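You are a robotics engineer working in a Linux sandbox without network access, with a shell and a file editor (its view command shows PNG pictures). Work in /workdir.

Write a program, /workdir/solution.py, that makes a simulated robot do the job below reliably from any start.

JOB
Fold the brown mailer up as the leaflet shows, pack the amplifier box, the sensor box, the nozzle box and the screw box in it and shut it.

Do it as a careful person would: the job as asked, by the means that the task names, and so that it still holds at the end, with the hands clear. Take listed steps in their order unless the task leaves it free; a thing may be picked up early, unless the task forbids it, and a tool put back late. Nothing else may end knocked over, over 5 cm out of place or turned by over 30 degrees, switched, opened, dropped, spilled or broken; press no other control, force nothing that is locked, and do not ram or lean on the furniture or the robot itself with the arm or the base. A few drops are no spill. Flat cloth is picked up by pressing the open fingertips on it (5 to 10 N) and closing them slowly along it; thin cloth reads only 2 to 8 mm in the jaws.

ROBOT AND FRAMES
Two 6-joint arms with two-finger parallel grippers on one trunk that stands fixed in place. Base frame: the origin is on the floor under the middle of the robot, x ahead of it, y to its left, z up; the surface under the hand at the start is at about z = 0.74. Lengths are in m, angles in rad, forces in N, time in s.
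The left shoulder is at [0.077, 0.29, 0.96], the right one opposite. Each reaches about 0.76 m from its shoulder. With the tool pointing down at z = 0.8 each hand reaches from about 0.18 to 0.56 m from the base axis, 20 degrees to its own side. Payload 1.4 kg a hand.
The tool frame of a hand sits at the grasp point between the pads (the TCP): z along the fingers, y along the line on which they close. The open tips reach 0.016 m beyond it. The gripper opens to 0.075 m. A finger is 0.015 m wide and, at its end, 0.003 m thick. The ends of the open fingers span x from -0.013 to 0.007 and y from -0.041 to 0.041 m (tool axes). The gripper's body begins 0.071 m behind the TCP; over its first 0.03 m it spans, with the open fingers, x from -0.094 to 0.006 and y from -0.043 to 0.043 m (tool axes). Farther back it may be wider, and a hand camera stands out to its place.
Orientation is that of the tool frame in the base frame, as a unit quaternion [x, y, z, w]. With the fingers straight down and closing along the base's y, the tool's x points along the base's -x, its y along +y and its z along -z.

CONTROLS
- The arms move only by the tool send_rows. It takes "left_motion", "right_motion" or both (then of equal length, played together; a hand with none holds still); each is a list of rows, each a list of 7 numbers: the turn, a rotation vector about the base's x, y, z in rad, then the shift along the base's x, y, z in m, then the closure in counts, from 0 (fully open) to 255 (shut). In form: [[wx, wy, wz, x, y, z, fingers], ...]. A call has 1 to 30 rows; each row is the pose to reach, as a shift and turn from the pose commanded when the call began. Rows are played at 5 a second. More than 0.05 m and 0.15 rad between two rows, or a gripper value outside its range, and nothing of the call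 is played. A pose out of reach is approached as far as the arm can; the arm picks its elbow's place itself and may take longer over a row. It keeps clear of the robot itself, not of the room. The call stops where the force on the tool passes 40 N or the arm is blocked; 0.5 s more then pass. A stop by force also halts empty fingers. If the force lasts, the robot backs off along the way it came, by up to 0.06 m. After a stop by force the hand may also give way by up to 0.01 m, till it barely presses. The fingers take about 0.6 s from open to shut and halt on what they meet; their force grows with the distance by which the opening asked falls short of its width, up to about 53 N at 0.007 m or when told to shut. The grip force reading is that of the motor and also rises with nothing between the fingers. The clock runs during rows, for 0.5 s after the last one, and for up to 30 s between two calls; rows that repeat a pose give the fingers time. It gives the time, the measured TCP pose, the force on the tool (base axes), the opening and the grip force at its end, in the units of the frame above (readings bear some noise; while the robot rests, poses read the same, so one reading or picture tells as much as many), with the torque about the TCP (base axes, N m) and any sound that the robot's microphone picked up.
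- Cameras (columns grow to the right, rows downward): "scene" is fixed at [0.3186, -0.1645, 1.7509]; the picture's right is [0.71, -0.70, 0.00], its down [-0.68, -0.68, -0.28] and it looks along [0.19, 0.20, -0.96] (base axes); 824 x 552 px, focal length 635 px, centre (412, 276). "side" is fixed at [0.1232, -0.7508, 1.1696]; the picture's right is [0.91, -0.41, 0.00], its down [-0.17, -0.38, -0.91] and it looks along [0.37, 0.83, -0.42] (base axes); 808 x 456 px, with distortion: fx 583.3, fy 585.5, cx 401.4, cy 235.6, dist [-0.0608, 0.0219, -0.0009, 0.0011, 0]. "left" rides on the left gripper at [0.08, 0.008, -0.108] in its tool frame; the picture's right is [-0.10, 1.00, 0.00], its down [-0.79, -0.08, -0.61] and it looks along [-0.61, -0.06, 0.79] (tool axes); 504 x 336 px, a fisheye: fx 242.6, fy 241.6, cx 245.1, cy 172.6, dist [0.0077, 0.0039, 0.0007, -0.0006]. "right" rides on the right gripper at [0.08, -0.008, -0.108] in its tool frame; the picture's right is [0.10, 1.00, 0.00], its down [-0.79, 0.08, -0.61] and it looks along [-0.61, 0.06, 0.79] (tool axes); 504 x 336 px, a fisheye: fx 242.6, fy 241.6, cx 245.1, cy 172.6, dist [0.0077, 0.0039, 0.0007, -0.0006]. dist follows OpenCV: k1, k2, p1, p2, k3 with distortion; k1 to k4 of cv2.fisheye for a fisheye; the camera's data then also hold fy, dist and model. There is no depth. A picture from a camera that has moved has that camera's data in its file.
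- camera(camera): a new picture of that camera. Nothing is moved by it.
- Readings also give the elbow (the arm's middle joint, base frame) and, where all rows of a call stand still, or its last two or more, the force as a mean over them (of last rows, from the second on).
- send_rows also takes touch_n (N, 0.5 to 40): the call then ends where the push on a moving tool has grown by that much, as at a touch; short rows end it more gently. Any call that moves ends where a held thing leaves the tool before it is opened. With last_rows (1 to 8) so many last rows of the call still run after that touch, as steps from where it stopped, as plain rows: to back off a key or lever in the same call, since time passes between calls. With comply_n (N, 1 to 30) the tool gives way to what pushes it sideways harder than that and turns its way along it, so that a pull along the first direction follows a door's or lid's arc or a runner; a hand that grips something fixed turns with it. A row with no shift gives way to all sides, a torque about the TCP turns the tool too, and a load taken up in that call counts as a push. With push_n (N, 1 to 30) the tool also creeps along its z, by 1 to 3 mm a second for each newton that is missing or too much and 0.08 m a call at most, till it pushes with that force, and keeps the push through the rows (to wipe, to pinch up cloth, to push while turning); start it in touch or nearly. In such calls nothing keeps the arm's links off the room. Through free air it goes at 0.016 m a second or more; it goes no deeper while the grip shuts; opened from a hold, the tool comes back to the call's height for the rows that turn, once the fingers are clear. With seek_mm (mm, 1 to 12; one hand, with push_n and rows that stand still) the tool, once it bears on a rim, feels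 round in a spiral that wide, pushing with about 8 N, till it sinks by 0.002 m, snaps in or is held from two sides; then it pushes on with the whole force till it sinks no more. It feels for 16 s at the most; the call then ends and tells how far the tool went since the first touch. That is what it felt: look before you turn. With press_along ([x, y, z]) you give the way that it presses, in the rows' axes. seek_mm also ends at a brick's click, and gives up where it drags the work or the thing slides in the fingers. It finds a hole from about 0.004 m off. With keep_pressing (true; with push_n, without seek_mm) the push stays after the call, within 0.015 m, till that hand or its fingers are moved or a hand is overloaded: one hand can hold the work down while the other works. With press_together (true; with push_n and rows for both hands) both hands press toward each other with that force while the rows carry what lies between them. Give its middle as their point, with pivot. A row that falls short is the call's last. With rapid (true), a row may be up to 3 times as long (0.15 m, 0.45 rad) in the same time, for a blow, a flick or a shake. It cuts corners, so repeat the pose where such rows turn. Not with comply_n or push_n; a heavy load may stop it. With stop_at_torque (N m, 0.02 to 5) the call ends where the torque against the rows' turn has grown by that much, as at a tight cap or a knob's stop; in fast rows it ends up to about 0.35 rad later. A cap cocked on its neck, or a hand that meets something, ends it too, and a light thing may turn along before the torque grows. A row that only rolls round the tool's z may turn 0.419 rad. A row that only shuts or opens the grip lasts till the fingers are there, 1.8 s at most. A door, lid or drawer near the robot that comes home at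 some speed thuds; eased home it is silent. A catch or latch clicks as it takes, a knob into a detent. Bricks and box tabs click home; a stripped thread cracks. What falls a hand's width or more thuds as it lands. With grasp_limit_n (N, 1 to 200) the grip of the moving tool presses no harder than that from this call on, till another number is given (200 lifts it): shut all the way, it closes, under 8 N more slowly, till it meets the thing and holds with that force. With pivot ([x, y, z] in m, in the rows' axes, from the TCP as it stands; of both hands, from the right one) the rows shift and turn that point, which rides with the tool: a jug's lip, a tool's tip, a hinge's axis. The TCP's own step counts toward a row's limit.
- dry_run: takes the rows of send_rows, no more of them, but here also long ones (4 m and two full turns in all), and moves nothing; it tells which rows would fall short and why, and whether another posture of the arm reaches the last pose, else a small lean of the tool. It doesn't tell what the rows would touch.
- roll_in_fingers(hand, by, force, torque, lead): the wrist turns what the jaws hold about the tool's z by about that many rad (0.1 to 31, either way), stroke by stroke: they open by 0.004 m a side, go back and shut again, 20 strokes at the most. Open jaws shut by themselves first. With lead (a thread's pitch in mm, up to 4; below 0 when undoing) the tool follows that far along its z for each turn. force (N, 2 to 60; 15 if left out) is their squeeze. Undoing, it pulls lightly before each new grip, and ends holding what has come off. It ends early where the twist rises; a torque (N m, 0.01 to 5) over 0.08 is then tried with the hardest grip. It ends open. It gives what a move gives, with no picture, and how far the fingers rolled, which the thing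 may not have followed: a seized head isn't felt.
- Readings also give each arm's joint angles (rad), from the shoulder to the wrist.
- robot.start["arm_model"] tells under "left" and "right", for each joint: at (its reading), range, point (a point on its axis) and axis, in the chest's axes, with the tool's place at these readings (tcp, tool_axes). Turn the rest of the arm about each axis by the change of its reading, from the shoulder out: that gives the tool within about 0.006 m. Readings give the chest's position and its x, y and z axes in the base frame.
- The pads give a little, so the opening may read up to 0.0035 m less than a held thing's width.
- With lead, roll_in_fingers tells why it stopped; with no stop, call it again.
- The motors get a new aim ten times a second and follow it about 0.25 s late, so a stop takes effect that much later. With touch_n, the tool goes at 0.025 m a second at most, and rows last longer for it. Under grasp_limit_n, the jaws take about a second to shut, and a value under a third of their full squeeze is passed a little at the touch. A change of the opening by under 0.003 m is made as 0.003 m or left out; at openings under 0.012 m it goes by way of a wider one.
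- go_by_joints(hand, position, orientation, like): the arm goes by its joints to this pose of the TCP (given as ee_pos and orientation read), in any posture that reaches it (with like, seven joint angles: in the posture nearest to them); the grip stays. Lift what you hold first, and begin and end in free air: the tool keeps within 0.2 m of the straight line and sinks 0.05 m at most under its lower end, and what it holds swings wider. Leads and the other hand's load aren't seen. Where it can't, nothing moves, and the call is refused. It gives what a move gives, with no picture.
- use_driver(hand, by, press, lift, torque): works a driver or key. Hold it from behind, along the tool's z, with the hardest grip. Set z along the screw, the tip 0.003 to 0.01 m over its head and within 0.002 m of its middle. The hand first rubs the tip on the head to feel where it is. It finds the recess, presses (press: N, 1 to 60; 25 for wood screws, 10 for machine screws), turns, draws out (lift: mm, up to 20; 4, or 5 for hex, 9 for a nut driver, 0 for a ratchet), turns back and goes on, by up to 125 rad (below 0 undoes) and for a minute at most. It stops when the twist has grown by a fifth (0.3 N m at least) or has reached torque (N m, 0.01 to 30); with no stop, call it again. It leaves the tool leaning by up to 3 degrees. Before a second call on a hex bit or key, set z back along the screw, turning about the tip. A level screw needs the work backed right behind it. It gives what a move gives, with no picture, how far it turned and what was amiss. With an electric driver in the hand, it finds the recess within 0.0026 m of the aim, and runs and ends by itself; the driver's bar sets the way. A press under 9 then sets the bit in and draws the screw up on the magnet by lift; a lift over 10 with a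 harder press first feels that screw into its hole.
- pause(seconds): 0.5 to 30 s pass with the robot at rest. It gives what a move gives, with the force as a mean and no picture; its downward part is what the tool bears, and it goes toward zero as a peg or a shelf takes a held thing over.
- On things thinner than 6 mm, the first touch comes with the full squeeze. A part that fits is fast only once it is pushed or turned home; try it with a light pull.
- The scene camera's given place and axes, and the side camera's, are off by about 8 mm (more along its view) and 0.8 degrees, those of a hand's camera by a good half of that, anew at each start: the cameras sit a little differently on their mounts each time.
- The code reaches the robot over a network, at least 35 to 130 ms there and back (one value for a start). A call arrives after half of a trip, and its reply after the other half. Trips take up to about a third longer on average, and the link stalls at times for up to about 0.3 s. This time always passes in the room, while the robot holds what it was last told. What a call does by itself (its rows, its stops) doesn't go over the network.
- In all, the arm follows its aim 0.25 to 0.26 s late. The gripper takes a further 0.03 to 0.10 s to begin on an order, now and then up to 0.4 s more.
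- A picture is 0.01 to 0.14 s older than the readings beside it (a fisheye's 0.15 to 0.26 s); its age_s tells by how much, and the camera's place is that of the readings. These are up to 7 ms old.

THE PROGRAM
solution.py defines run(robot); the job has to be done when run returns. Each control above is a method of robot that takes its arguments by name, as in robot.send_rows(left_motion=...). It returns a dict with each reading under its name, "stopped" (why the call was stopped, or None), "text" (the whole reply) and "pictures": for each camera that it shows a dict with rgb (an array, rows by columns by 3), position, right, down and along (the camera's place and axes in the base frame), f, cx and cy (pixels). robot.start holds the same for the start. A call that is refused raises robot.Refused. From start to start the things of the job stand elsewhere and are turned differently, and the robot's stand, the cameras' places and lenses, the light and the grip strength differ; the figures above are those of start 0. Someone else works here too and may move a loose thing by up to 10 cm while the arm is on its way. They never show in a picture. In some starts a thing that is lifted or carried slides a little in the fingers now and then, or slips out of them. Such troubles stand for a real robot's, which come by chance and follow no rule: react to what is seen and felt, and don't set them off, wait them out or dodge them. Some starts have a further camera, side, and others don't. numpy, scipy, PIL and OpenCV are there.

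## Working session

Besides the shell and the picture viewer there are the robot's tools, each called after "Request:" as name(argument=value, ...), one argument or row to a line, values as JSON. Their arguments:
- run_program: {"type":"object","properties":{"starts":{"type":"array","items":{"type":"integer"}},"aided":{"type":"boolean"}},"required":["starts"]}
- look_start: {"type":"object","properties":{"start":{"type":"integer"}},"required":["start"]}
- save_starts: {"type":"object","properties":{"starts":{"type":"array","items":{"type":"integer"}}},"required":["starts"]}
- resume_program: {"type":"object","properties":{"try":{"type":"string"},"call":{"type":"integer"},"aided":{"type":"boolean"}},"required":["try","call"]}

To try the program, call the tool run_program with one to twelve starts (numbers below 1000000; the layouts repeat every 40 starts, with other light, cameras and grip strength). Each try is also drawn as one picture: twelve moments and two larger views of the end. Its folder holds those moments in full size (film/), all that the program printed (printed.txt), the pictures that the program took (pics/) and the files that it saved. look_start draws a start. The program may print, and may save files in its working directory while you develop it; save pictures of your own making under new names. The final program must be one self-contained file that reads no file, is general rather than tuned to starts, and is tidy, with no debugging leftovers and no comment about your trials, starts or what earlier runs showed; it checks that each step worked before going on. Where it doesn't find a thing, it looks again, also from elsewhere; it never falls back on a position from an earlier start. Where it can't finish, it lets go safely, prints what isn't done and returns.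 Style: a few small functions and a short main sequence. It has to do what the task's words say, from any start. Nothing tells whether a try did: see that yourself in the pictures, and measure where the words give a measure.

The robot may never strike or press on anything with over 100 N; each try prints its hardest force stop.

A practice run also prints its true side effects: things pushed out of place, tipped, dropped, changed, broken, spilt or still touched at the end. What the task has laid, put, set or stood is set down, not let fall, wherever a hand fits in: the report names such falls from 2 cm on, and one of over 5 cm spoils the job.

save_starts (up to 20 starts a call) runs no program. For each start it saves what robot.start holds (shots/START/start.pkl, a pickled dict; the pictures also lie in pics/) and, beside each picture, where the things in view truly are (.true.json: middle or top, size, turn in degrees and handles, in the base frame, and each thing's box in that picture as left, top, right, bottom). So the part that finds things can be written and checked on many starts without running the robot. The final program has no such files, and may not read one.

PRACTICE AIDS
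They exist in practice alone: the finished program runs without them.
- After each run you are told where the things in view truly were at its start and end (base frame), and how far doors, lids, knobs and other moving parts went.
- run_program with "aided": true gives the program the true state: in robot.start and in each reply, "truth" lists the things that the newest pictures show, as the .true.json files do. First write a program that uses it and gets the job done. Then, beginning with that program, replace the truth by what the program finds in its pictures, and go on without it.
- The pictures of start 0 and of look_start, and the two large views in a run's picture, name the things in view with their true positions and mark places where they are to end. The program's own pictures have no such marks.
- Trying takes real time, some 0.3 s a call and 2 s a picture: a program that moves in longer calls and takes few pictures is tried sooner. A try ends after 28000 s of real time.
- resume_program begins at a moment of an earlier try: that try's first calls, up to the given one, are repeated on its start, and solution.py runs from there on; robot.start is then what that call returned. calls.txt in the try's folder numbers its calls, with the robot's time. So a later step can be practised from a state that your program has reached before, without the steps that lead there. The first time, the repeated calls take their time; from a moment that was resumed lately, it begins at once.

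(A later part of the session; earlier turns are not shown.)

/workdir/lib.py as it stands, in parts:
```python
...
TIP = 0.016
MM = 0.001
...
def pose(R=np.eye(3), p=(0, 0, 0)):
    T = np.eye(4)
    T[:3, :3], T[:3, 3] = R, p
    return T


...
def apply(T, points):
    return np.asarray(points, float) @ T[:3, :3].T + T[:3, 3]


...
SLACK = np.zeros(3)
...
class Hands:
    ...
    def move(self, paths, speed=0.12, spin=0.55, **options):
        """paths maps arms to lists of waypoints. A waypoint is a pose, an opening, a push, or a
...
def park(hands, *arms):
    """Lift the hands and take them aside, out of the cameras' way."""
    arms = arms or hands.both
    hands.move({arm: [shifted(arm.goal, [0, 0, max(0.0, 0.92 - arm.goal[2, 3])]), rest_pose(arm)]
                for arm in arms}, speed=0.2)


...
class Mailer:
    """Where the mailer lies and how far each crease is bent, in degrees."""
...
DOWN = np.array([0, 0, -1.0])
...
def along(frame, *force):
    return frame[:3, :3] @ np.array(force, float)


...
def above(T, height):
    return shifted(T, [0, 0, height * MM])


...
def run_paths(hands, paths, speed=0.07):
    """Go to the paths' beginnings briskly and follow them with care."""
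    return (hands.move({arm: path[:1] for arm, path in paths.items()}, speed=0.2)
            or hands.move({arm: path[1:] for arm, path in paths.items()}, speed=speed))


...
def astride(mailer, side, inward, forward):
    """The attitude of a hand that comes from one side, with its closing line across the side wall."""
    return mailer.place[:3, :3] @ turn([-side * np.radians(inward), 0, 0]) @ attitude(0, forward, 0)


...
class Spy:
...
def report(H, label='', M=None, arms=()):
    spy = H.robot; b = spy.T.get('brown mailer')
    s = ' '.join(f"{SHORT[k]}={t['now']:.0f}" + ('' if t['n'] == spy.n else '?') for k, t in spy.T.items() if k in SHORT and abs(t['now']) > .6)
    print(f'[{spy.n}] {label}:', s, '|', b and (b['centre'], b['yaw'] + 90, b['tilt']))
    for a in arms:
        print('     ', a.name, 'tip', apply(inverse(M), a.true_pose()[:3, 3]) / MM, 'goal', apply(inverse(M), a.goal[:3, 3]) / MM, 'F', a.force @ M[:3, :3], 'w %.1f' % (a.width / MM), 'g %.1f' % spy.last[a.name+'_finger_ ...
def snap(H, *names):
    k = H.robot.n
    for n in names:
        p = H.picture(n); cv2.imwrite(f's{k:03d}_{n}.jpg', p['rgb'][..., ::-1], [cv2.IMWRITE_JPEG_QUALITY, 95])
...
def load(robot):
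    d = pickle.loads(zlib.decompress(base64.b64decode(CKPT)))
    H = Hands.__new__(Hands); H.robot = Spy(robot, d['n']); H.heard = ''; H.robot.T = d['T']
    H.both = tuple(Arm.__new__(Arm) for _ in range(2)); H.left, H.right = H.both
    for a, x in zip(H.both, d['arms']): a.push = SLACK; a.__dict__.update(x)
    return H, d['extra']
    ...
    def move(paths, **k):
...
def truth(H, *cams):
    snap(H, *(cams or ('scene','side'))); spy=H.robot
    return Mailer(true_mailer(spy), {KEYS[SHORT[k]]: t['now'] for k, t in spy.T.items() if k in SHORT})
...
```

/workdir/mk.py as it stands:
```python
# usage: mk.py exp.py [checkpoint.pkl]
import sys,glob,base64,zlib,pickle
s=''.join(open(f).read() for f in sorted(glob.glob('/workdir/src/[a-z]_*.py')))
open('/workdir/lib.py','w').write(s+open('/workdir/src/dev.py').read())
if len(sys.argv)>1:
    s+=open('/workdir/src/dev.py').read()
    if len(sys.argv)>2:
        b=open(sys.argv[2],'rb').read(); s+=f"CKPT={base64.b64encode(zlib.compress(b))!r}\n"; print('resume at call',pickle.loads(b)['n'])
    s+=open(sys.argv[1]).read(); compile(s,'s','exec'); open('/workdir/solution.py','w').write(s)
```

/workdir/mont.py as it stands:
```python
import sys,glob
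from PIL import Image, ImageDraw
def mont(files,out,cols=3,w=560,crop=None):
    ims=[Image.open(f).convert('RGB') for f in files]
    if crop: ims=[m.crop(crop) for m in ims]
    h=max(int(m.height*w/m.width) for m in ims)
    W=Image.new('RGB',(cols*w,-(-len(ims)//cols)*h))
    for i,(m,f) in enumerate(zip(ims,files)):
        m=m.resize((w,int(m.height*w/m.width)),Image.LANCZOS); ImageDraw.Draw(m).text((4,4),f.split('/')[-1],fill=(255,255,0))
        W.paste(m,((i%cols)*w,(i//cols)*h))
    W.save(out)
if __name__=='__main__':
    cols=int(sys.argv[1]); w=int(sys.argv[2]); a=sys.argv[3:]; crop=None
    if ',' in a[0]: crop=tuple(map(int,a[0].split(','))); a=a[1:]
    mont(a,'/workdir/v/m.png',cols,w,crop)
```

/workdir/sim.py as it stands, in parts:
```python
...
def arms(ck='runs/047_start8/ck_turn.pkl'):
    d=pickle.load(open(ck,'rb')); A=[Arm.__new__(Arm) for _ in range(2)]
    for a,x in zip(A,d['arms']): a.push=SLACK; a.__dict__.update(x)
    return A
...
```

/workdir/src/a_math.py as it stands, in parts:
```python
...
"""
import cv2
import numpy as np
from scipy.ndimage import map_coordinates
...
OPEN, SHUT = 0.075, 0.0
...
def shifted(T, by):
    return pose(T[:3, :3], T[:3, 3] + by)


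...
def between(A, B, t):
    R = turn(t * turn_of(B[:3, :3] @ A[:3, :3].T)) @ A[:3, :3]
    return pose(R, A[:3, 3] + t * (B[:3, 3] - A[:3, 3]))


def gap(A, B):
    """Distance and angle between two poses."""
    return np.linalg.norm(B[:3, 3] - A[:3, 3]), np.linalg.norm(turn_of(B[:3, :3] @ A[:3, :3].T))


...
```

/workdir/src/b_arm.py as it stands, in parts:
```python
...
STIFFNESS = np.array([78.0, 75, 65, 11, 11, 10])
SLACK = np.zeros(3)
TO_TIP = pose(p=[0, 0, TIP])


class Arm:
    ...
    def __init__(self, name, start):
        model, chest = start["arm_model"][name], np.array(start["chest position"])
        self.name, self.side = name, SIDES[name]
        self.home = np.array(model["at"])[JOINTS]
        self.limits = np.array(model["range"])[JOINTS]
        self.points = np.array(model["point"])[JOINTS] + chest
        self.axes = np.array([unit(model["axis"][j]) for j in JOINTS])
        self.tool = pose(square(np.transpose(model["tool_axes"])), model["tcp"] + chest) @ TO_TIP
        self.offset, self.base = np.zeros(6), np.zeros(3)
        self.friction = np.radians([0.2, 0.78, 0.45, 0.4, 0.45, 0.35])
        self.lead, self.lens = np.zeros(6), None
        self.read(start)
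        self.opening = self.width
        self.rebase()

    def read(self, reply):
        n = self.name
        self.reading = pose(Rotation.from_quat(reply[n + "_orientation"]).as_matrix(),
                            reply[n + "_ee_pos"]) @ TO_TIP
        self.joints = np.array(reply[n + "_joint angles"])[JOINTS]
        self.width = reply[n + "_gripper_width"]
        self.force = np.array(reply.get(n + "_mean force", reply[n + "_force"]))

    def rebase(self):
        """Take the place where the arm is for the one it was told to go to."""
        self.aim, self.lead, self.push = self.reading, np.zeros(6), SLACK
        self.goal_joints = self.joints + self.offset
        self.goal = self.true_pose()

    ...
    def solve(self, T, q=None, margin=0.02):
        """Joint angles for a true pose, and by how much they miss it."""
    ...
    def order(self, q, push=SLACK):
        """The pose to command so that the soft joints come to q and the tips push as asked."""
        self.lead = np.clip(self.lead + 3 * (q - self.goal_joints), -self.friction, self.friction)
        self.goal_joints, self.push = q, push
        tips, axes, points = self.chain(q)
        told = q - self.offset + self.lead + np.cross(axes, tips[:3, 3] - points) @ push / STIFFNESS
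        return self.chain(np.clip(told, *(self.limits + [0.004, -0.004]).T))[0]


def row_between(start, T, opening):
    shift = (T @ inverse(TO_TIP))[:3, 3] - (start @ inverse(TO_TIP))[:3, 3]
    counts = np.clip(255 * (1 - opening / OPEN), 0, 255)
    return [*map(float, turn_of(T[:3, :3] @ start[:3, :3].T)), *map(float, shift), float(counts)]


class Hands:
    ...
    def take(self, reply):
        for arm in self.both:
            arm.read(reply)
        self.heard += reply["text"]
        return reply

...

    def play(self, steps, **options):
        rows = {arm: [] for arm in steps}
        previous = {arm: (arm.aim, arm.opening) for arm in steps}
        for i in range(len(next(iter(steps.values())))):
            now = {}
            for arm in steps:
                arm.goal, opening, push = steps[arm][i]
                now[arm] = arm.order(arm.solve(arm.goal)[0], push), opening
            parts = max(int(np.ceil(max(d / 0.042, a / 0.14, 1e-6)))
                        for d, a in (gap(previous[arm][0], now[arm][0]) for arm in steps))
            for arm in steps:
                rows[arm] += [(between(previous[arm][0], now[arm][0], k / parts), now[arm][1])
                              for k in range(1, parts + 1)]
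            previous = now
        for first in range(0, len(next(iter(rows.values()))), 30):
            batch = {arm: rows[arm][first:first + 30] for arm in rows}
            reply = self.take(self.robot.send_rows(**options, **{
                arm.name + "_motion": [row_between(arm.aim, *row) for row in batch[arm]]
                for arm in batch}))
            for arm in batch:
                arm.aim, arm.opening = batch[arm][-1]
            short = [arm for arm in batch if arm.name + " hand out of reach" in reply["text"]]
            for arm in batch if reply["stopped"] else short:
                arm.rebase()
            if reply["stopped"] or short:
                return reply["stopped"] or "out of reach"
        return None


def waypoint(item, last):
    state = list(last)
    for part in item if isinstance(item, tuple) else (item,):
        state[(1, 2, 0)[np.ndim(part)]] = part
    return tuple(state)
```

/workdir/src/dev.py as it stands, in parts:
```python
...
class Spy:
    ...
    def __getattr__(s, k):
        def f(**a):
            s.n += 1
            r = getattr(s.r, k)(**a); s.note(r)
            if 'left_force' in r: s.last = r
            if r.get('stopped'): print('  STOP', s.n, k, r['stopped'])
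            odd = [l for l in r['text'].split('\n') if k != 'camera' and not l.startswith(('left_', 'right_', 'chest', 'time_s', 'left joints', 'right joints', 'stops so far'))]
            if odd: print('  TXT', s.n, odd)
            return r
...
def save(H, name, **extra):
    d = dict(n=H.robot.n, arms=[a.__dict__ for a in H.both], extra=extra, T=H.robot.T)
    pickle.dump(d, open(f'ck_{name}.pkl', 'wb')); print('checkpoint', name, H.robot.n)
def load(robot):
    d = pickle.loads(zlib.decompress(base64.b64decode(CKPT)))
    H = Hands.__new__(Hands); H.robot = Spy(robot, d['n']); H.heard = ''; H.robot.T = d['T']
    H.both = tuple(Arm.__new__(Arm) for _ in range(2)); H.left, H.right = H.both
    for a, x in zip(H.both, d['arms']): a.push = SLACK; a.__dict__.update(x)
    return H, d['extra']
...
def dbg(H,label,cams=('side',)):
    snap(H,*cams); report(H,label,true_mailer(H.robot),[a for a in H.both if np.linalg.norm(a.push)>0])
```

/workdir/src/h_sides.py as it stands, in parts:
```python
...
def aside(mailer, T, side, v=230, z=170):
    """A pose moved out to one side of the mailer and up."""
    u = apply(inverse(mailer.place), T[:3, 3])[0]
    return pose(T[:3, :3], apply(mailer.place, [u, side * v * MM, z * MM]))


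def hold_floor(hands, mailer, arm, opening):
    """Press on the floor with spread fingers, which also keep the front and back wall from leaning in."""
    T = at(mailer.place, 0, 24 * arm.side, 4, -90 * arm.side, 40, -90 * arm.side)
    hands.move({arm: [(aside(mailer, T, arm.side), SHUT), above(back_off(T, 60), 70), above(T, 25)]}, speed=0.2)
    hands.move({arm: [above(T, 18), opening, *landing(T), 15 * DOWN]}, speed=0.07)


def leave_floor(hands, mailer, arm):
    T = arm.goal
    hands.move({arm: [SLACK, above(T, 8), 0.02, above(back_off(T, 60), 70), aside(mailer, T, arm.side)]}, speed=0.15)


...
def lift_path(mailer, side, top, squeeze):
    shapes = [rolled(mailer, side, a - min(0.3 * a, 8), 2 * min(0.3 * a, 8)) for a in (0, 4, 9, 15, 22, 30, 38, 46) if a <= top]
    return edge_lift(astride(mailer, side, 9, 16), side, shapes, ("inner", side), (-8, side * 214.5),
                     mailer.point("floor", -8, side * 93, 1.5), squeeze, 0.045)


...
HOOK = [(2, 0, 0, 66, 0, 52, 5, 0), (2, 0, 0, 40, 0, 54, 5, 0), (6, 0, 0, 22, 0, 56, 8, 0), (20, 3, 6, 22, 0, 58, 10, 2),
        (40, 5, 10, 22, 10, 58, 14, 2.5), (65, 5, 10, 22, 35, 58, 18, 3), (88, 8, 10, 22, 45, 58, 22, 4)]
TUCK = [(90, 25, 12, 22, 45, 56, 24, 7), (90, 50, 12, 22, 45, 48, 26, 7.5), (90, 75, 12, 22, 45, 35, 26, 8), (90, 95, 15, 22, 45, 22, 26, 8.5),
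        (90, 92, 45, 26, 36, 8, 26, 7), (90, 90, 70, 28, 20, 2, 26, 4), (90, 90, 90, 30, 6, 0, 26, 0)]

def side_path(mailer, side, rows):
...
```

Request:
resume_program(
  try="071_start8",
  call=205,
  aided=true,
)

```text
start 8: the program ran to its end; ended at 495 s after 20 calls; force stops 0; side effects: parcel right inner is still touched; parcel left front ear is still touched; picture: runs/073_start8/film.png
truly, at the start (base frame, m): brown mailer middle [0.401, 0.007, 0.741], turned -88.0 degrees; amplifier box middle [0.462, 0.265, 0.749], turned 133.0 degrees; brown mailer inside top [0.405, 0.007, 0.743], turned -88.0 degrees; sensor box middle [0.324, 0.325, 0.749], turned 123.0 degrees; nozzle box middle [0.532, -0.334, 0.749], turned -128.0 degrees; screw box middle [0.513, -0.239, 0.749], turned -66.0 degrees; brown mailer left front ear middle [0.315, 0.118, 0.741], turned to -0.0 degrees (shut 90.0, open 0.0); brown mailer left wall top middle [0.396, 0.162, 0.741], turned to 0.0 degrees (shut 90.0, open 0.0); brown mailer left inner wall middle [0.395, 0.194, 0.741], turned to 0.0 degrees (shut 90.0, open 0.0); brown mailer left outer wall middle [0.397, 0.13, 0.741], turned to -0.0 degrees (shut 90.0, open 0.0); brown mailer front wall middle [0.318, 0.005, 0.741], turned to 0.0 degrees (shut 90.0, open 0.0); brown mailer left back ear middle [0.479, 0.123, 0.741], turned to 0.0 degrees (shut 90.0, open 0.0); brown mailer back wall middle [0.484, 0.01, 0.741], turned to -0.0 degrees (shut 90.0, open 0.0); blue t-shirt middle [0.478, -0.602, 0.73], its own corners (two of the hem, then the upper outer ends) [[0.555, -0.418, 0.722], [0.627, -0.493, 0.722], [0.454, -0.602, 0.733], [0.508, -0.618, 0.729]], the middle of its top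 edge [0.684, -0.715, 0.732], 29% lying open; brown mailer right front ear middle [0.322, -0.109, 0.741], turned to -0.0 degrees (shut 90.0, open 0.0); brown mailer left lid wing middle [0.562, 0.115, 0.741], turned to 0.0 degrees (shut 90.0, open 0.0)
truly, at the end (base frame, m): brown mailer middle [0.408, -0.023, 0.741], turned -92.0 degrees; amplifier box middle [0.421, 0.394, 0.749], turned 179.0 degrees; sensor box middle [0.324, 0.325, 0.749], turned 123.0 degrees; nozzle box middle [0.532, -0.334, 0.749], turned -128.0 degrees; screw box middle [0.415, -0.33, 0.749], turned -1.0 degrees; brown mailer right inner wall middle [0.405, -0.098, 0.778], turned to 89.5 degrees (shut 90.0, open 0.0); brown mailer right outer wall middle [0.404, -0.117, 0.771], turned to 87.4 degrees (shut 90.0, open 0.0); brown mailer right wall top middle [0.405, -0.115, 0.801], turned to 62.0 degrees (shut 90.0, open 0.0); brown mailer left back ear middle [0.442, 0.068, 0.769], turned to 86.1 degrees (shut 90.0, open 0.0); brown mailer left front ear middle [0.382, 0.069, 0.769], turned to 89.0 degrees (shut 90.0, open 0.0); brown mailer right front ear middle [0.375, -0.111, 0.769], turned to 89.4 degrees (shut 90.0, open 0.0); brown mailer back wall middle [0.462, -0.025, 0.771], turned to 91.2 degrees (shut 90.0, open 0.0); brown mailer front wall middle [0.355, -0.02, 0.77], turned to 91.2 degrees (shut 90.0, open 0.0); brown mailer left outer wall middle [0.413, 0.1, 0.742], turned to 0.2 degrees (shut 90.0, open 0.0); brown mailer right lid wing middle [0.476, -0.129, 0.849], turned to 0.1 degrees (shut 90.0, open 0.0); brown mailer left wall top middle [0.414, 0.132, 0.742], turned to -0.1 degrees (shut 90.0, open 0.0)
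truly, parts that move: brown mailer left front ear turns from 90 (shut) to 0 (open) degrees: -0 at the start, -0 to 90.7 on the way, 89 at the end; brown mailer left wall top turns from 90 (shut) to 0 (open) degrees: 0 at the start, -0.2 to 0 on the way, -0.1 at the end; brown mailer left inner wall turns from 90 (shut) to 0 (open) degrees: 0 at the start, 0 to 0 on the way, 0 at the end; brown mailer left outer wall turns from 90 (shut) to 0 (open) degrees: -0 at the start, -0 to 0.5 on the way, 0.2 at the end; brown mailer front wall turns from 90 (shut) to 0 (open) degrees: 0 at the start, 0 to 91.2 on the way, 91.2 at the end; brown mailer left back ear turns from 90 (shut) to 0 (open) degrees: 0 at the start, 0 to 86.2 on the way, 86.1 at the end; brown mailer back wall turns from 90 (shut) to 0 (open) degrees: -0 at the start, -0 to 91.3 on the way, 91.2 at the end; brown mailer right front ear turns from 90 (shut) to 0 (open) degrees: -0 at the start, -0 to 89.9 on the way, 89.4 at the end
[210] over: Lfe=91 F=91 Lbe=86 B=91 Rfe=90 Ri=107 Rt=69 Ro=90 lid=-23? Rbe=90? flap=-1? | ([0.408, -0.012, 0.741], -2.0, 0)
      right tip [ 32.6 -87.8  21.9] goal [ 38. -90.  24.] F [-2.2  0.1  3.8] w 12.2 g 1.6 rot 1.2
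  STOP 211 send_rows stopped in row 4 (right hand): the held thing left the tool; the commanded pose is now the measured one
  TXT 211 ['stopped in row 4 (right hand): the held thing left the tool; the commanded pose is now the measured one']
[213] (38, 12, 50, 12): Lfe=91 F=91 Lbe=86 B=91 Rfe=90 Ri=107 Rt=70 Ro=90 lid=-23 Rbe=90? flap=-1? | ([0.408, -0.012, 0.742], -2.0, 0)
      right tip [ 37.3 -87.5  15.4] goal [ 37.3 -87.5  15.4] F [-0.4  0.1  0. ] w 12.2 g 1.8 rot 0.0
[216] (38, 11, 50, 12, 10): Lfe=91 F=91 Lbe=86 B=91 Rfe=90 Ri=107 Rt=70 Ro=90 lid=-23? Rbe=90? flap=-1? | ([0.408, -0.012, 0.742], -2.0, 0)
      right tip [ 35.3 -88.3  12. ] goal [ 38. -90.  11.] F [-3.9 -0.1 16.7] w 12.0 g 1.7 rot 0.7
[219] (38, 10, 50, 12, 18): Lfe=91 F=91 Lbe=86 B=91 Rfe=90 Ri=107 Rt=70 Ro=90 lid=-23? Rbe=90? flap=-1? | ([0.408, -0.012, 0.742], -2.0, 0)
      right tip [ 30.7 -91.    5. ] goal [ 38. -90.  10.] F [-3.7 -1.1 26.1] w 12.0 g 1.7 rot 1.8
[222] (38, 10, 50, 12, 25): Lfe=91 F=91 Lbe=86 B=91 Rfe=90 Ri=107 Rt=70 Ro=90 lid=-23? Rbe=90? flap=-1? | ([0.408, -0.012, 0.742], -2.0, 0)
      right tip [ 29.1 -93.2   3.2] goal [ 38. -90.  10.] F [-0.3  2.  32.9] w 12.0 g 1.2 rot 2.3
[225] open: Lfe=89 F=91 Lbe=86 B=91 Rfe=89 Ri=90 Rt=62 Ro=87 lid=-23? Rbe=90? flap=-1? | ([0.408, -0.023, 0.741], -2.0, 0)
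      right tip [ 37.7 -88.2  17.7] goal [ 38. -90.  20.] F [-0.8 -0.1 -3.3] w 40.3 g 0.3 rot 0.6
```

```bash
cd /workdir && cat > exp.py <<'E'
def run(robot):
    H,X=load(robot); L,R=H.both; cam=X['cam']; m=Mailer(truth(H,'scene').place); W=m.place; s=-1
    hand=lambda u,z,f,o,d=0,l=0:(pose(astride(m,s,l,f),apply(W,MM*np.array([u,s*90,z]))),o*MM,d*DOWN)
    H.move({R:[(SLACK,.018),hand(15,30,35,18),hand(38,26,50,18),hand(38,17,50,18)]},speed=.05)
    for a in ((38,16,50,7),(38,16,50,7,10),(38,18,50,7,18),(38,20,50,7,26),(38,20,50,0,26),(38,20,50,14,26)):
        for k in range(2):
            if not H.move({R:[hand(*a)]*3},speed=.02): break
        snap(H,'scene','right'); report(H,str(a),W,[R]); print('   ',[H.robot.T['right '+k]['now'] for k in ('outer wall','wall top','inner wall')])
    H.move({R:[SLACK,above(R.goal,10),.04]}); snap(H,'scene','right'); report(H,'open',W,[R])
E
python3 mk.py exp.py runs/071_start8/ck_pinched.pkl
```

```text
resume at call 205
```

Request:
resume_program(
  try="071_start8",
  call=205,
  aided=true,
)

```text
start 8: the program ran to its end; ended at 506 s after 27 calls; force stops 0; side effects: none; picture: runs/074_start8/film.png
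truly, at the start (base frame, m): brown mailer middle [0.401, 0.007, 0.741], turned -88.0 degrees; amplifier box middle [0.462, 0.265, 0.749], turned 133.0 degrees; brown mailer inside top [0.405, 0.007, 0.743], turned -88.0 degrees; sensor box middle [0.324, 0.325, 0.749], turned 123.0 degrees; nozzle box middle [0.532, -0.334, 0.749], turned -128.0 degrees; screw box middle [0.513, -0.239, 0.749], turned -66.0 degrees; brown mailer left front ear middle [0.315, 0.118, 0.741], turned to -0.0 degrees (shut 90.0, open 0.0); brown mailer left wall top middle [0.396, 0.162, 0.741], turned to 0.0 degrees (shut 90.0, open 0.0); brown mailer left inner wall middle [0.395, 0.194, 0.741], turned to 0.0 degrees (shut 90.0, open 0.0); brown mailer left outer wall middle [0.397, 0.13, 0.741], turned to -0.0 degrees (shut 90.0, open 0.0); brown mailer front wall middle [0.318, 0.005, 0.741], turned to 0.0 degrees (shut 90.0, open 0.0); brown mailer left back ear middle [0.479, 0.123, 0.741], turned to 0.0 degrees (shut 90.0, open 0.0); brown mailer back wall middle [0.484, 0.01, 0.741], turned to -0.0 degrees (shut 90.0, open 0.0); blue t-shirt middle [0.478, -0.602, 0.73], its own corners (two of the hem, then the upper outer ends) [[0.555, -0.418, 0.722], [0.627, -0.493, 0.722], [0.454, -0.602, 0.733], [0.508, -0.618, 0.729]], the middle of its top edge [0.684, -0.715, 0.732], 29% lying open; brown mailer right front ear middle [0.322, -0.109, 0.741], turned to -0.0 degrees (shut 90.0, open 0.0); brown mailer left lid wing middle [0.562, 0.115, 0.741], turned to 0.0 degrees (shut 90.0, open 0.0)
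truly, at the end (base frame, m): brown mailer middle [0.407, -0.019, 0.741], turned -93.0 degrees; amplifier box middle [0.421, 0.394, 0.749], turned 179.0 degrees; brown mailer inside top [0.411, -0.019, 0.743], turned -93.0 degrees; sensor box middle [0.324, 0.325, 0.749], turned 123.0 degrees; nozzle box middle [0.532, -0.334, 0.749], turned -128.0 degrees; screw box middle [0.415, -0.33, 0.749], turned -1.0 degrees; brown mailer right outer wall middle [0.403, -0.113, 0.771], turned to 89.5 degrees (shut 90.0, open 0.0); brown mailer right inner wall middle [0.404, -0.105, 0.771], turned to 89.1 degrees (shut 90.0, open 0.0); brown mailer right wall top middle [0.403, -0.109, 0.8], turned to 90.2 degrees (shut 90.0, open 0.0); brown mailer right front ear middle [0.374, -0.108, 0.769], turned to 89.5 degrees (shut 90.0, open 0.0); brown mailer left back ear middle [0.441, 0.071, 0.769], turned to 86.1 degrees (shut 90.0, open 0.0); brown mailer left front ear middle [0.382, 0.072, 0.769], turned to 90.7 degrees (shut 90.0, open 0.0); brown mailer back wall middle [0.461, -0.021, 0.771], turned to 91.2 degrees (shut 90.0, open 0.0); brown mailer front wall middle [0.354, -0.017, 0.77], turned to 91.2 degrees (shut 90.0, open 0.0); brown mailer left outer wall middle [0.413, 0.103, 0.742], turned to 0.1 degrees (shut 90.0, open 0.0); brown mailer right lid wing middle [0.475, -0.125, 0.849], turned to 0.1 degrees (shut 90.0, open 0.0)
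truly, parts that move: brown mailer left front ear turns from 90 (shut) to 0 (open) degrees: -0 at the start, -0 to 90.7 on the way, 90.7 at the end; brown mailer left wall top turns from 90 (shut) to 0 (open) degrees: 0 at the start, -0.2 to 0 on the way, -0.1 at the end; brown mailer left inner wall turns from 90 (shut) to 0 (open) degrees: 0 at the start, 0 to 0 on the way, 0 at the end; brown mailer left outer wall turns from 90 (shut) to 0 (open) degrees: -0 at the start, -0 to 0.5 on the way, 0.1 at the end; brown mailer front wall turns from 90 (shut) to 0 (open) degrees: 0 at the start, 0 to 91.2 on the way, 91.2 at the end; brown mailer left back ear turns from 90 (shut) to 0 (open) degrees: 0 at the start, 0 to 86.2 on the way, 86.1 at the end; brown mailer back wall turns from 90 (shut) to 0 (open) degrees: -0 at the start, -0 to 91.3 on the way, 91.2 at the end; brown mailer right front ear turns from 90 (shut) to 0 (open) degrees: -0 at the start, -0 to 89.9 on the way, 89.5 at the end

  STOP 218 send_rows stopped in row 4 (right hand): the arm was blocked; the commanded pose is now the measured one
  TXT 218 ['stopped in row 4 (right hand): the arm was blocked; the commanded pose is now the measured one']
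  STOP 219 send_rows stopped in row 9 (right hand): the arm was blocked; the commanded pose is now the measured one
  TXT 219 ['stopped in row 9 (right hand): the arm was blocked; the commanded pose is now the measured one']
[221] (38, 20, 50, 7, 26): Lfe=91 F=91 Lbe=86 B=91 Rfe=90 Ri=105 Rt=75 Ro=90 lid=-23? Rbe=90? flap=-1? | ([0.411, -0.014, 0.742], -2.0, 1)
      right tip [ 38.5 -89.6  14.7] goal [ 38.5 -89.6  14.7] F [-1.3 -2.8 28.2] w 8.8 g 22.4 rot 0.0
    [89.9, 75.3, 105.0]
  STOP 222 send_rows stopped in row 9 (right hand): the arm was blocked; the commanded pose is now the measured one
  TXT 222 ['stopped in row 9 (right hand): the arm was blocked; the commanded pose is now the measured one']
  STOP 223 send_rows stopped in row 9 (right hand): the arm was blocked; the commanded pose is now the measured one
  TXT 223 ['stopped in row 9 (right hand): the arm was blocked; the commanded pose is now the measured one']
[225] (38, 20, 50, 0, 26): Lfe=91 F=91 Lbe=86 B=91 Rfe=90 Ri=105 Rt=75 Ro=90 lid=-23? Rbe=90? flap=-1? | ([0.413, -0.014, 0.743], -2.0, 1)
      right tip [ 40.7 -89.5  15.1] goal [ 40.7 -89.5  15.1] F [ 1.7 -1.7 26.9] w 8.6 g 37.2 rot 0.0
    [89.8, 75.4, 104.9]
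  STOP 226 send_rows stopped in row 9 (right hand): the arm was blocked (hand on something outside); the commanded pose is now the measured one
  TXT 226 ['heard: click, click', 'stopped in row 9 (right hand): the arm was blocked (hand on something outside); the commanded pose is now the measured one']
  STOP 227 send_rows stopped in row 9 (right hand): the arm was blocked (hand on something outside); the commanded pose is now the measured one
  TXT 227 ['stopped in row 9 (right hand): the arm was blocked (hand on something outside); the commanded pose is now the measured one']
[229] (38, 20, 50, 14, 26): Lfe=91 F=91 Lbe=86 B=91 Rfe=90 Ri=89 Rt=91 Ro=90 lid=-23? Rbe=90? flap=-1? | ([0.41, -0.016, 0.741], -1.0, 0)
      right tip [ 37.8 -90.6  10.8] goal [ 37.8 -90.6  10.8] F [ 5.5 -0.5 27.2] w 12.6 g 0.1 rot 0.0
    [89.5, 90.6, 88.7]
[232] open: Lfe=91 F=91 Lbe=86 B=91 Rfe=90 Ri=89 Rt=90 Ro=90 lid=-23? Rbe=90? flap=-1? | ([0.407, -0.019, 0.741], -3.0, 0)
      right tip [ 28.8 -95.    9.1] goal [ 37.8 -90.6  20.8] F [ 1.7  0.6 -2.8] w 39.7 g 0.2 rot 3.3
```

```bash
cd /workdir
head -12 runs/074_start8/printed.txt | cut -c1-220; python3 mont.py 2 700 runs/074_start8/s227_right.jpg runs/074_start8/s227_scene.jpg
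```

```text
[210] (38, 16, 50, 7): Lfe=91 F=91 Lbe=86 B=91 Rfe=90 Ri=112 Rt=68 Ro=90 lid=-23? Rbe=90? flap=-1? | ([0.408, -0.012, 0.741], -2.0, 0)
      right tip [ 36.  -88.2  17.4] goal [ 38. -90.  16.] F [-0.9 -0.5  6.7] w 8.8 g 21.5 rot 0.4
    [90.1, 68.0, 111.9]
[213] (38, 16, 50, 7, 10): Lfe=91 F=91 Lbe=86 B=91 Rfe=90 Ri=112 Rt=68 Ro=90 lid=-23? Rbe=90? flap=-1? | ([0.408, -0.012, 0.741], -2.0, 0)
      right tip [ 35.3 -88.9  15.7] goal [ 38. -90.  16.] F [-0.4 -0.1 14. ] w 8.8 g 21.8 rot 0.6
    [90.1, 68.1, 111.9]
  STOP 214 send_rows stopped in row 4 (right hand): the arm was blocked; the commanded pose is now the measured one
  TXT 214 ['stopped in row 4 (right hand): the arm was blocked; the commanded pose is now the measured one']
[217] (38, 18, 50, 7, 18): Lfe=91 F=91 Lbe=86 B=91 Rfe=90 Ri=111 Rt=69 Ro=90 lid=-23 Rbe=90? flap=-1? | ([0.408, -0.013, 0.742], -2.0, 0)
      right tip [ 32.4 -92.2  12.2] goal [ 38. -90.  18.] F [-4.3 -1.  21.3] w 8.8 g 21.7 rot 1.7
    [90.2, 68.8, 111.2]
  STOP 218 send_rows stopped in row 4 (right hand): the arm was blocked; the commanded pose is now the measured one
```

View /workdir/v/m.png

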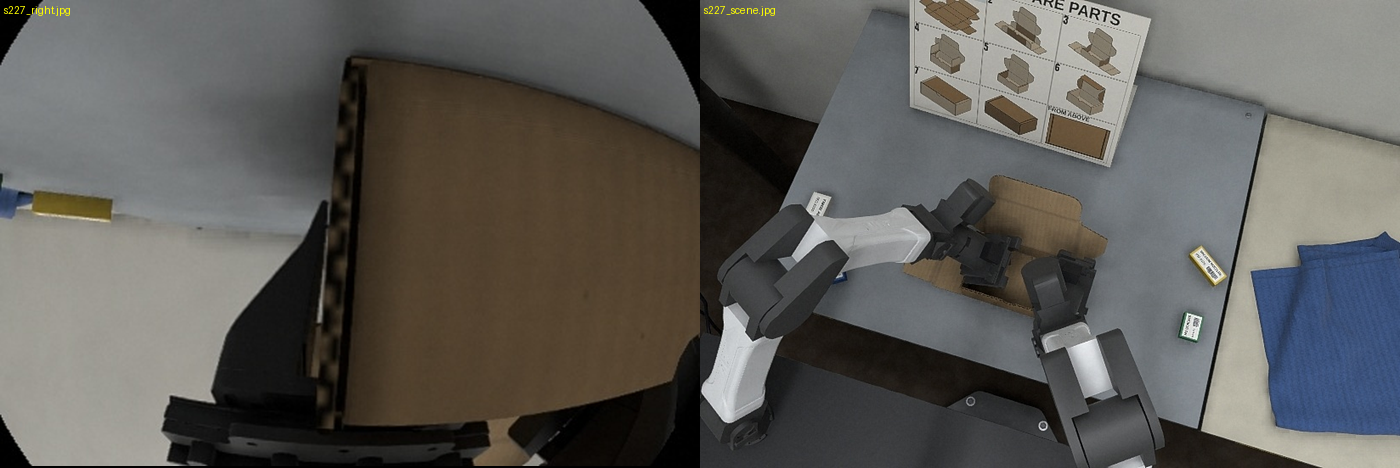

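```bash
cd /workdir && python3 - <<'E'
s=open('src/b_arm.py').read()
a=s.index('    def play(self'); b=s.index('def waypoint')
s=s[:a]+'''    def play(self, steps, carrying=False, **options):
        """Send the steps as rows. An idle arm that lost its push at a stop gets it back."""
        count = len(next(iter(steps.values())))
        steps = {arm: [(arm.goal, arm.opening, arm.push)] * count for arm in self.both if arm.lapsed} | steps
        rows = [{arm: (arm.order(arm.solve(steps[arm][i][0])[0], steps[arm][i][2]), steps[arm][i][1])
                 for arm in steps} for i in range(count)]
        for arm in steps:
            arm.goal, arm.lapsed = steps[arm][-1][0], False
        while rows:
            rows = short_rows([{arm: (arm.aim, arm.opening) for arm in steps}] + rows)
            batch = rows[:30]
            reply = self.take(self.robot.send_rows(**options, **{
                arm.name + "_motion": [row_between(arm.aim, *row[arm]) for row in batch] for arm in steps}))
            stopped = reply["stopped"] or ("out of reach" if "out of reach" in reply["text"] else None)
            row = re.search(r"in row (\\d+)", reply["stopped"] or "")
            done = min(int(row[1]), len(batch)) if row else len(batch)
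            for arm in steps:
                arm.aim, arm.opening = batch[done - 1][arm]
            for arm in self.both:
                if reply["stopped"] or arm.name + " hand out of reach" in reply["text"]:
                    arm.aim, arm.lapsed = arm.reading, arm not in steps and arm.push.any()
            if stopped and (carrying or "left the tool" not in stopped):
                for arm in steps:
                    if arm.aim is arm.reading:
                        arm.rebase()
                return stopped
            rows = rows[done:] or rows[-1:] * bool(stopped)
        return None


def short_rows(rows):
    """The rows after the first, with more put in where the steps are too long."""
    out = []
    for last, row in zip(rows, rows[1:]):
        parts = max(int(np.ceil(max(d / 0.042, a / 0.14, 1e-6))) for d, a in (gap(last[arm][0], row[arm][0]) for arm in row))
        out += [{arm: (between(last[arm][0], T, k / parts), opening) for arm, (T, opening) in row.items()}
                for k in range(1, parts + 1)]
    return out


'''+s[b:]
s=s.replace("self.lead, self.lens = np.zeros(6), None","self.lead, self.lens, self.lapsed = np.zeros(6), None, False")
open('src/b_arm.py','w').write(s)
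s=open('src/a_math.py').read().replace('import cv2\n','import re\n\nimport cv2\n'); open('src/a_math.py','w').write(s)
s=open('src/dev.py').read().replace("a.push = SLACK; a.__dict__","a.push = SLACK; a.lapsed = False; a.__dict__").replace("'stops so far'))]","'stops so far', 'stopped in'))]").replace("r['stopped'])\n","r['stopped'][:75])\n"); open('src/dev.py','w').write(s)
s=open('src/h_sides.py').read()
s=s.replace("(90, 92, 45, 26, 36, 8, 26, 7), (90, 90, 70, 28, 20, 2, 26, 4), (90, 90, 90, 30, 6, 0, 26, 0)]","(90, 92, 45, 26, 36, 8, 28, 5), (90, 90, 75, 30, 20, 2, 32, 0)]")
s+='''

def lift_side(hands, mailer, arm, rounds=((38, 9.5), (46, 9))):
    for top, squeeze in rounds:
        run_paths(hands, {arm: lift_path(mailer, arm.side, top, squeeze)})


def tuck_side(hands, mailer, arm):
    path = side_path(mailer, arm.side, HOOK + TUCK)
    first = shifted(path[0][0], along(mailer.place, 0, 0.012 * arm.side, 0))
    hands.move({arm: [(above(first, 40), SHUT), above(first, 12)]}, speed=0.2)
    hands.move({arm: path}, speed=0.07)


def seat_wall(hands, mailer, arm):
    """Pinch the double wall and press on it with the palm, till its tabs click into the floor."""
    def hand(u, z, forward):
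        return pose(astride(mailer, arm.side, 0, forward), apply(mailer.place, MM * np.array([u, 90 * arm.side, z])))

    hands.move({arm: [(hand(15, 30, 38), 0.018, SLACK), hand(38, 26, 50), hand(38, 19, 50)]}, speed=0.05)
    hands.heard = ""
    for _ in range(3):
        hands.move({arm: [(hand(38, 19, 50), 0.006, SLACK), SLACK, 27 * DOWN]})
        hands.move({arm: [(hand(38, 19, 50), 27 * DOWN), 0.014, 0.014]})
        dbg(hands, 'pressed', (arm.name,))
        if hands.heard.count("click") > 1:
            break
    hands.move({arm: [(hand(38, 22, 50), SLACK, 0.04), hand(10, 85, 40), aside(mailer, hand(0, 0, 30), arm.side)]})
    return "click" in hands.heard
'''
open('src/h_sides.py','w').write(s)
E
cat > exp.py <<'E'
def run(robot):
    H,X=load(robot); L,R=H.both; cam=X['cam']; m=Mailer(X['M']); W=m.place
    tuck_side(H,m,R); dbg(H,'tucked',('right',))
    seat_wall(H,m,R); leave_floor(H,m,L); m=Mailer(truth(H).place); report(H,'right done')
    hold_floor(H,m,R,.04); H.move({R:[along(W,0,4,-17)]})
    save(H,'one',M=m.place,cam=cam)
    lift_side(H,m,L); dbg(H,'lifted',('left','side'))
    tuck_side(H,m,L); dbg(H,'tucked',('left','side'))
    seat_wall(H,m,L); leave_floor(H,m,R); park(H); m=Mailer(truth(H).place); report(H,'left done')
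    save(H,'box',M=m.place,cam=cam)
E
python3 mk.py exp.py runs/070_start8/ck_lifted.pkl
```

```text
resume at call 186
```

Request:
resume_program(
  try="070_start8",
  call=186,
  aided=true,
)

```text
start 8: the program ran to its end; ended at 549 s after 37 calls; force stops 2, the hardest at 40 N; side effects: none; picture: runs/075_start8/film.png
truly, at the start (base frame, m): brown mailer middle [0.401, 0.007, 0.741], turned -88.0 degrees; amplifier box middle [0.462, 0.265, 0.749], turned 133.0 degrees; brown mailer inside top [0.405, 0.007, 0.743], turned -88.0 degrees; sensor box middle [0.324, 0.325, 0.749], turned 123.0 degrees; nozzle box middle [0.532, -0.334, 0.749], turned -128.0 degrees; screw box middle [0.513, -0.239, 0.749], turned -66.0 degrees; brown mailer left front ear middle [0.315, 0.118, 0.741], turned to -0.0 degrees (shut 90.0, open 0.0); brown mailer left wall top middle [0.396, 0.162, 0.741], turned to 0.0 degrees (shut 90.0, open 0.0); brown mailer left inner wall middle [0.395, 0.194, 0.741], turned to 0.0 degrees (shut 90.0, open 0.0); brown mailer left outer wall middle [0.397, 0.13, 0.741], turned to -0.0 degrees (shut 90.0, open 0.0); brown mailer front wall middle [0.318, 0.005, 0.741], turned to 0.0 degrees (shut 90.0, open 0.0); brown mailer left back ear middle [0.479, 0.123, 0.741], turned to 0.0 degrees (shut 90.0, open 0.0); brown mailer back wall middle [0.484, 0.01, 0.741], turned to -0.0 degrees (shut 90.0, open 0.0); blue t-shirt middle [0.478, -0.602, 0.73], its own corners (two of the hem, then the upper outer ends) [[0.555, -0.418, 0.722], [0.627, -0.493, 0.722], [0.454, -0.602, 0.733], [0.508, -0.618, 0.729]], the middle of its top edge [0.684, -0.715, 0.732], 29% lying open; brown mailer right front ear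 middle [0.322, -0.109, 0.741], turned to -0.0 degrees (shut 90.0, open 0.0); brown mailer left lid wing middle [0.562, 0.115, 0.741], turned to 0.0 degrees (shut 90.0, open 0.0)
truly, at the end (base frame, m): brown mailer middle [0.422, -0.013, 0.741], turned -98.0 degrees; amplifier box middle [0.421, 0.394, 0.749], turned 179.0 degrees; brown mailer inside top [0.426, -0.013, 0.743], turned -98.0 degrees; sensor box middle [0.324, 0.325, 0.749], turned 123.0 degrees; nozzle box middle [0.532, -0.334, 0.749], turned -128.0 degrees; screw box middle [0.415, -0.33, 0.749], turned -1.0 degrees; blue t-shirt middle [0.478, -0.602, 0.73], its own corners (two of the hem, then the upper outer ends) [[0.555, -0.418, 0.722], [0.627, -0.493, 0.722], [0.454, -0.602, 0.733], [0.508, -0.618, 0.729]], the middle of its top edge [0.684, -0.715, 0.732], 29% lying open; brown mailer right wall top middle [0.41, -0.102, 0.799], turned to 92.9 degrees (shut 90.0, open 0.0); brown mailer right lid wing middle [0.481, -0.124, 0.849], turned to 0.1 degrees (shut 90.0, open 0.0); brown mailer right outer wall middle [0.41, -0.105, 0.771], turned to 89.5 degrees (shut 90.0, open 0.0); brown mailer right inner wall middle [0.411, -0.098, 0.771], turned to 86.4 degrees (shut 90.0, open 0.0); brown mailer left front ear middle [0.404, 0.081, 0.769], turned to 89.5 degrees (shut 90.0, open 0.0); brown mailer left wall top middle [0.434, 0.077, 0.8], turned to 79.9 degrees (shut 90.0, open 0.0); brown mailer left outer wall middle [0.435, 0.08, 0.771], turned to 89.6 degrees (shut 90.0, open 0.0)
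truly, parts that move: brown mailer left front ear turns from 90 (shut) to 0 (open) degrees: -0 at the start, -0 to 90.8 on the way, 89.5 at the end; brown mailer left wall top turns from 90 (shut) to 0 (open) degrees: 0 at the start, -0.2 to 96.9 on the way, 79.9 at the end; brown mailer left inner wall turns from 90 (shut) to 0 (open) degrees: 0 at the start, 0 to 108.5 on the way, 99.3 at the end; brown mailer left outer wall turns from 90 (shut) to 0 (open) degrees: -0 at the start, -0 to 90.3 on the way, 89.6 at the end; brown mailer front wall turns from 90 (shut) to 0 (open) degrees: 0 at the start, 0 to 92.5 on the way, 89.3 at the end; brown mailer left back ear turns from 90 (shut) to 0 (open) degrees: 0 at the start, 0 to 89.8 on the way, 89.5 at the end; brown mailer back wall turns from 90 (shut) to 0 (open) degrees: -0 at the start, -0 to 92.5 on the way, 90.7 at the end; brown mailer right front ear turns from 90 (shut) to 0 (open) degrees: -0 at the start, -0 to 89.6 on the way, 89.5 at the end
[189] tucked: Lfe=91 F=91 Lbe=86 B=91 Rfe=89 Ri=83 Rt=79 Ro=89 lid=-23? Rbe=89 flap=-1? | ([0.407, -0.009, 0.741], -2.0, 0)
      left tip [-6.7 29.5  0.5] goal [-1.6 30.   4. ] F [-1.2  3.9 18.1] w 39.7 g 0.1 rot 0.7
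  STOP 191 send_rows stopped in row 9 (right hand): the arm was blocked; the commanded pose is n
  STOP 192 send_rows stopped in row 10 (right hand): the force on the tool passed its limit at 4
  TXT 192 ['heard: click, click']
[193] pressed: Lfe=91 F=91 Lbe=86 B=91 Rfe=90 Ri=85 Rt=95 Ro=90 lid=-23? Rbe=90 flap=-1? | ([0.41, -0.011, 0.742], -3.0, 0)
[197] right done: Lfe=91? F=91? Lbe=86? B=91? Rfe=90 Ri=86 Rt=93 Ro=90 lid=-23? Rbe=90 flap=-1? | ([0.409, -0.013, 0.741], -3.0, 0)
checkpoint one 200
[207] lifted: Lfe=91? Lt=15 Li=9 Lo=2 F=91 Lbe=86? B=91 Rfe=90 Ri=86 Rt=93 Ro=90 lid=-23 Rbe=90? flap=-1? | ([0.409, -0.012, 0.741], -3.0, 0)
      right tip [-10.4 -30.7   0.5] goal [  0.1 -25.    4. ] F [-1.3 -7.4 27. ] w 39.9 g 0.1 rot 2.9
[211] tucked: Lfe=89 Lt=97 Li=64 Lo=89 F=91 Lbe=89 B=91? Rfe=90 Ri=86 Rt=93 Ro=90 lid=-23? Rbe=90? flap=-1? | ([0.409, -0.01, 0.741], -3.0, 0)
      right tip [ -9.8 -31.8   0.3] goal [  0.2 -27.    4. ] F [-0.7 -6.  28.1] w 39.9 g 0.0 rot 2.6
  STOP 214 send_rows stopped in row 2 (left hand): the force on the tool passed its limit at 40 
[215] pressed: Lfe=90 Lt=77 Li=102 Lo=90 F=89 Lbe=90 B=91? Rfe=90 Ri=86 Rt=93 Ro=90 lid=-23? Rbe=90? flap=-1? | ([0.421, -0.012, 0.742], -10.0, 0)
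      right tip [ -8.3 -25.5   6.1] goal [ -8.7 -26.9   4. ] F [ 0.6 -6.4 25.3] w 39.9 g 0.1 rot 1.9
  TXT 216 ['heard: click, click']
[218] pressed: Lfe=90 Lt=80 Li=99 Lo=90 F=89 Lbe=90 B=91? Rfe=90 Ri=86 Rt=93 Ro=90 lid=-23? Rbe=90? flap=-1? | ([0.424, -0.012, 0.741], -7.0, 0)
      left tip [-9.5 87.9 -9.1] goal [16.9 89.6 19. ] F [-3.6  3.9 34.6] w 14.1 g 1.0 rot 7.2
      right tip [-13.8 -28.2   1.3] goal [-13.1 -26.8   4. ] F [-0.4 -4.6 22. ] w 39.9 g 0.0 rot 1.9
[223] left done: Lfe=90 Lt=80 Li=99? Lo=90 F=89? Lbe=90? B=91? Rfe=90 Ri=86 Rt=93 Ro=90 lid=-22? Rbe=90? flap=-1? | ([0.422, -0.013, 0.741], -8.0, 0)
checkpoint box 223
```

```bash
cd /workdir
python3 - <<'E'
import json,glob
d=json.load(open(glob.glob('shots/8/pics/*scene.true.json')[0]))
for t in (d if isinstance(d,list) else d['things']):
    if 'box' in t['name'] or 'inside' in t['name'] or 'leaf' in t['name'] or 'table' in t['name']: print(t)
E
python3 - <<'E'
s=open('src/b_arm.py').read()
s=s.replace("np.cross(axes, tips[:3, 3] - points) @ push / STIFFNESS","np.cross(axes, apply(tips, self.bearing) - points) @ push / STIFFNESS")
s=s.replace("self.lead, self.lens, self.lapsed = np.zeros(6), None, False","self.lead, self.lens, self.lapsed, self.bearing = np.zeros(6), None, False, FINGERTIPS")
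s=s.replace("TO_TIP = pose(p=[0, 0, TIP])","TO_TIP = pose(p=[0, 0, TIP])\nFINGERTIPS, PALM = np.zeros(3), MM * np.array([6, 0, -87])")
open('src/b_arm.py','w').write(s)
s=open('src/dev.py').read().replace("a.lapsed = False;","a.lapsed = False; a.bearing = FINGERTIPS;"); open('src/dev.py','w').write(s)
s=open('sim.py').read().replace("a.push=SLACK;","a.push=SLACK; a.bearing=FINGERTIPS;"); open('sim.py','w').write(s)
s=open('src/h_sides.py').read()
a=s.index('    hands.move({arm: [(hand(15, 30, 38)')
s=s[:a]+'''    home = hand(38, 13, 50)
    hands.move({arm: [(hand(15, 30, 38), 0.018, SLACK), hand(38, 26, 50), hand(38, 16, 50)]}, speed=0.05)
    hands.heard, arm.bearing = "", PALM
    for force in (24, 27, 30):
        hands.move({arm: [(home, 0.006, SLACK), SLACK, force * DOWN]})
        hands.move({arm: [(home, force * DOWN), 0.014, 0.014]})
        dbg(hands, 'pressed', (arm.name,))
        if hands.heard.count("click") > 1:
            break
    hands.move({arm: [(hand(38, 18, 50), SLACK), 0.04, hand(10, 85, 40), aside(mailer, hand(0, 0, 30), arm.side)]})
    arm.bearing = FINGERTIPS
    return "click" in hands.heard
'''
open('src/h_sides.py','w').write(s)
E
```

```text
{'name': 'amplifier box', 'centre': [0.462, 0.265, 0.749], 'size': [0.084, 0.036, 0.018], 'yaw': 133.0, 'tilt': 0, 'foot_top_z': [0.74, 0.758], 'box': [223, 231, 245, 244]}
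{'name': 'brown mailer inside', 'top': [0.405, 0.007, 0.743], 'size': [0.142, 0.081], 'yaw': -88.0}
{'name': 'sensor box', 'centre': [0.324, 0.325, 0.749], 'size': [0.056, 0.038, 0.018], 'yaw': 123.0, 'tilt': 0, 'foot_top_z': [0.74, 0.758], 'box': [134, 315, 174, 340]}
{'name': 'nozzle box', 'centre': [0.532, -0.334, 0.749], 'size': [0.072, 0.028, 0.018], 'yaw': -128.0, 'tilt': 0, 'foot_top_z': [0.74, 0.758], 'box': [574, 290, 620, 339]}
{'name': 'screw box', 'centre': [0.513, -0.239, 0.749], 'size': [0.046, 0.034, 0.018], 'yaw': -66.0, 'tilt': 0, 'foot_top_z': [0.74, 0.758], 'box': [517, 295, 552, 323]}
```

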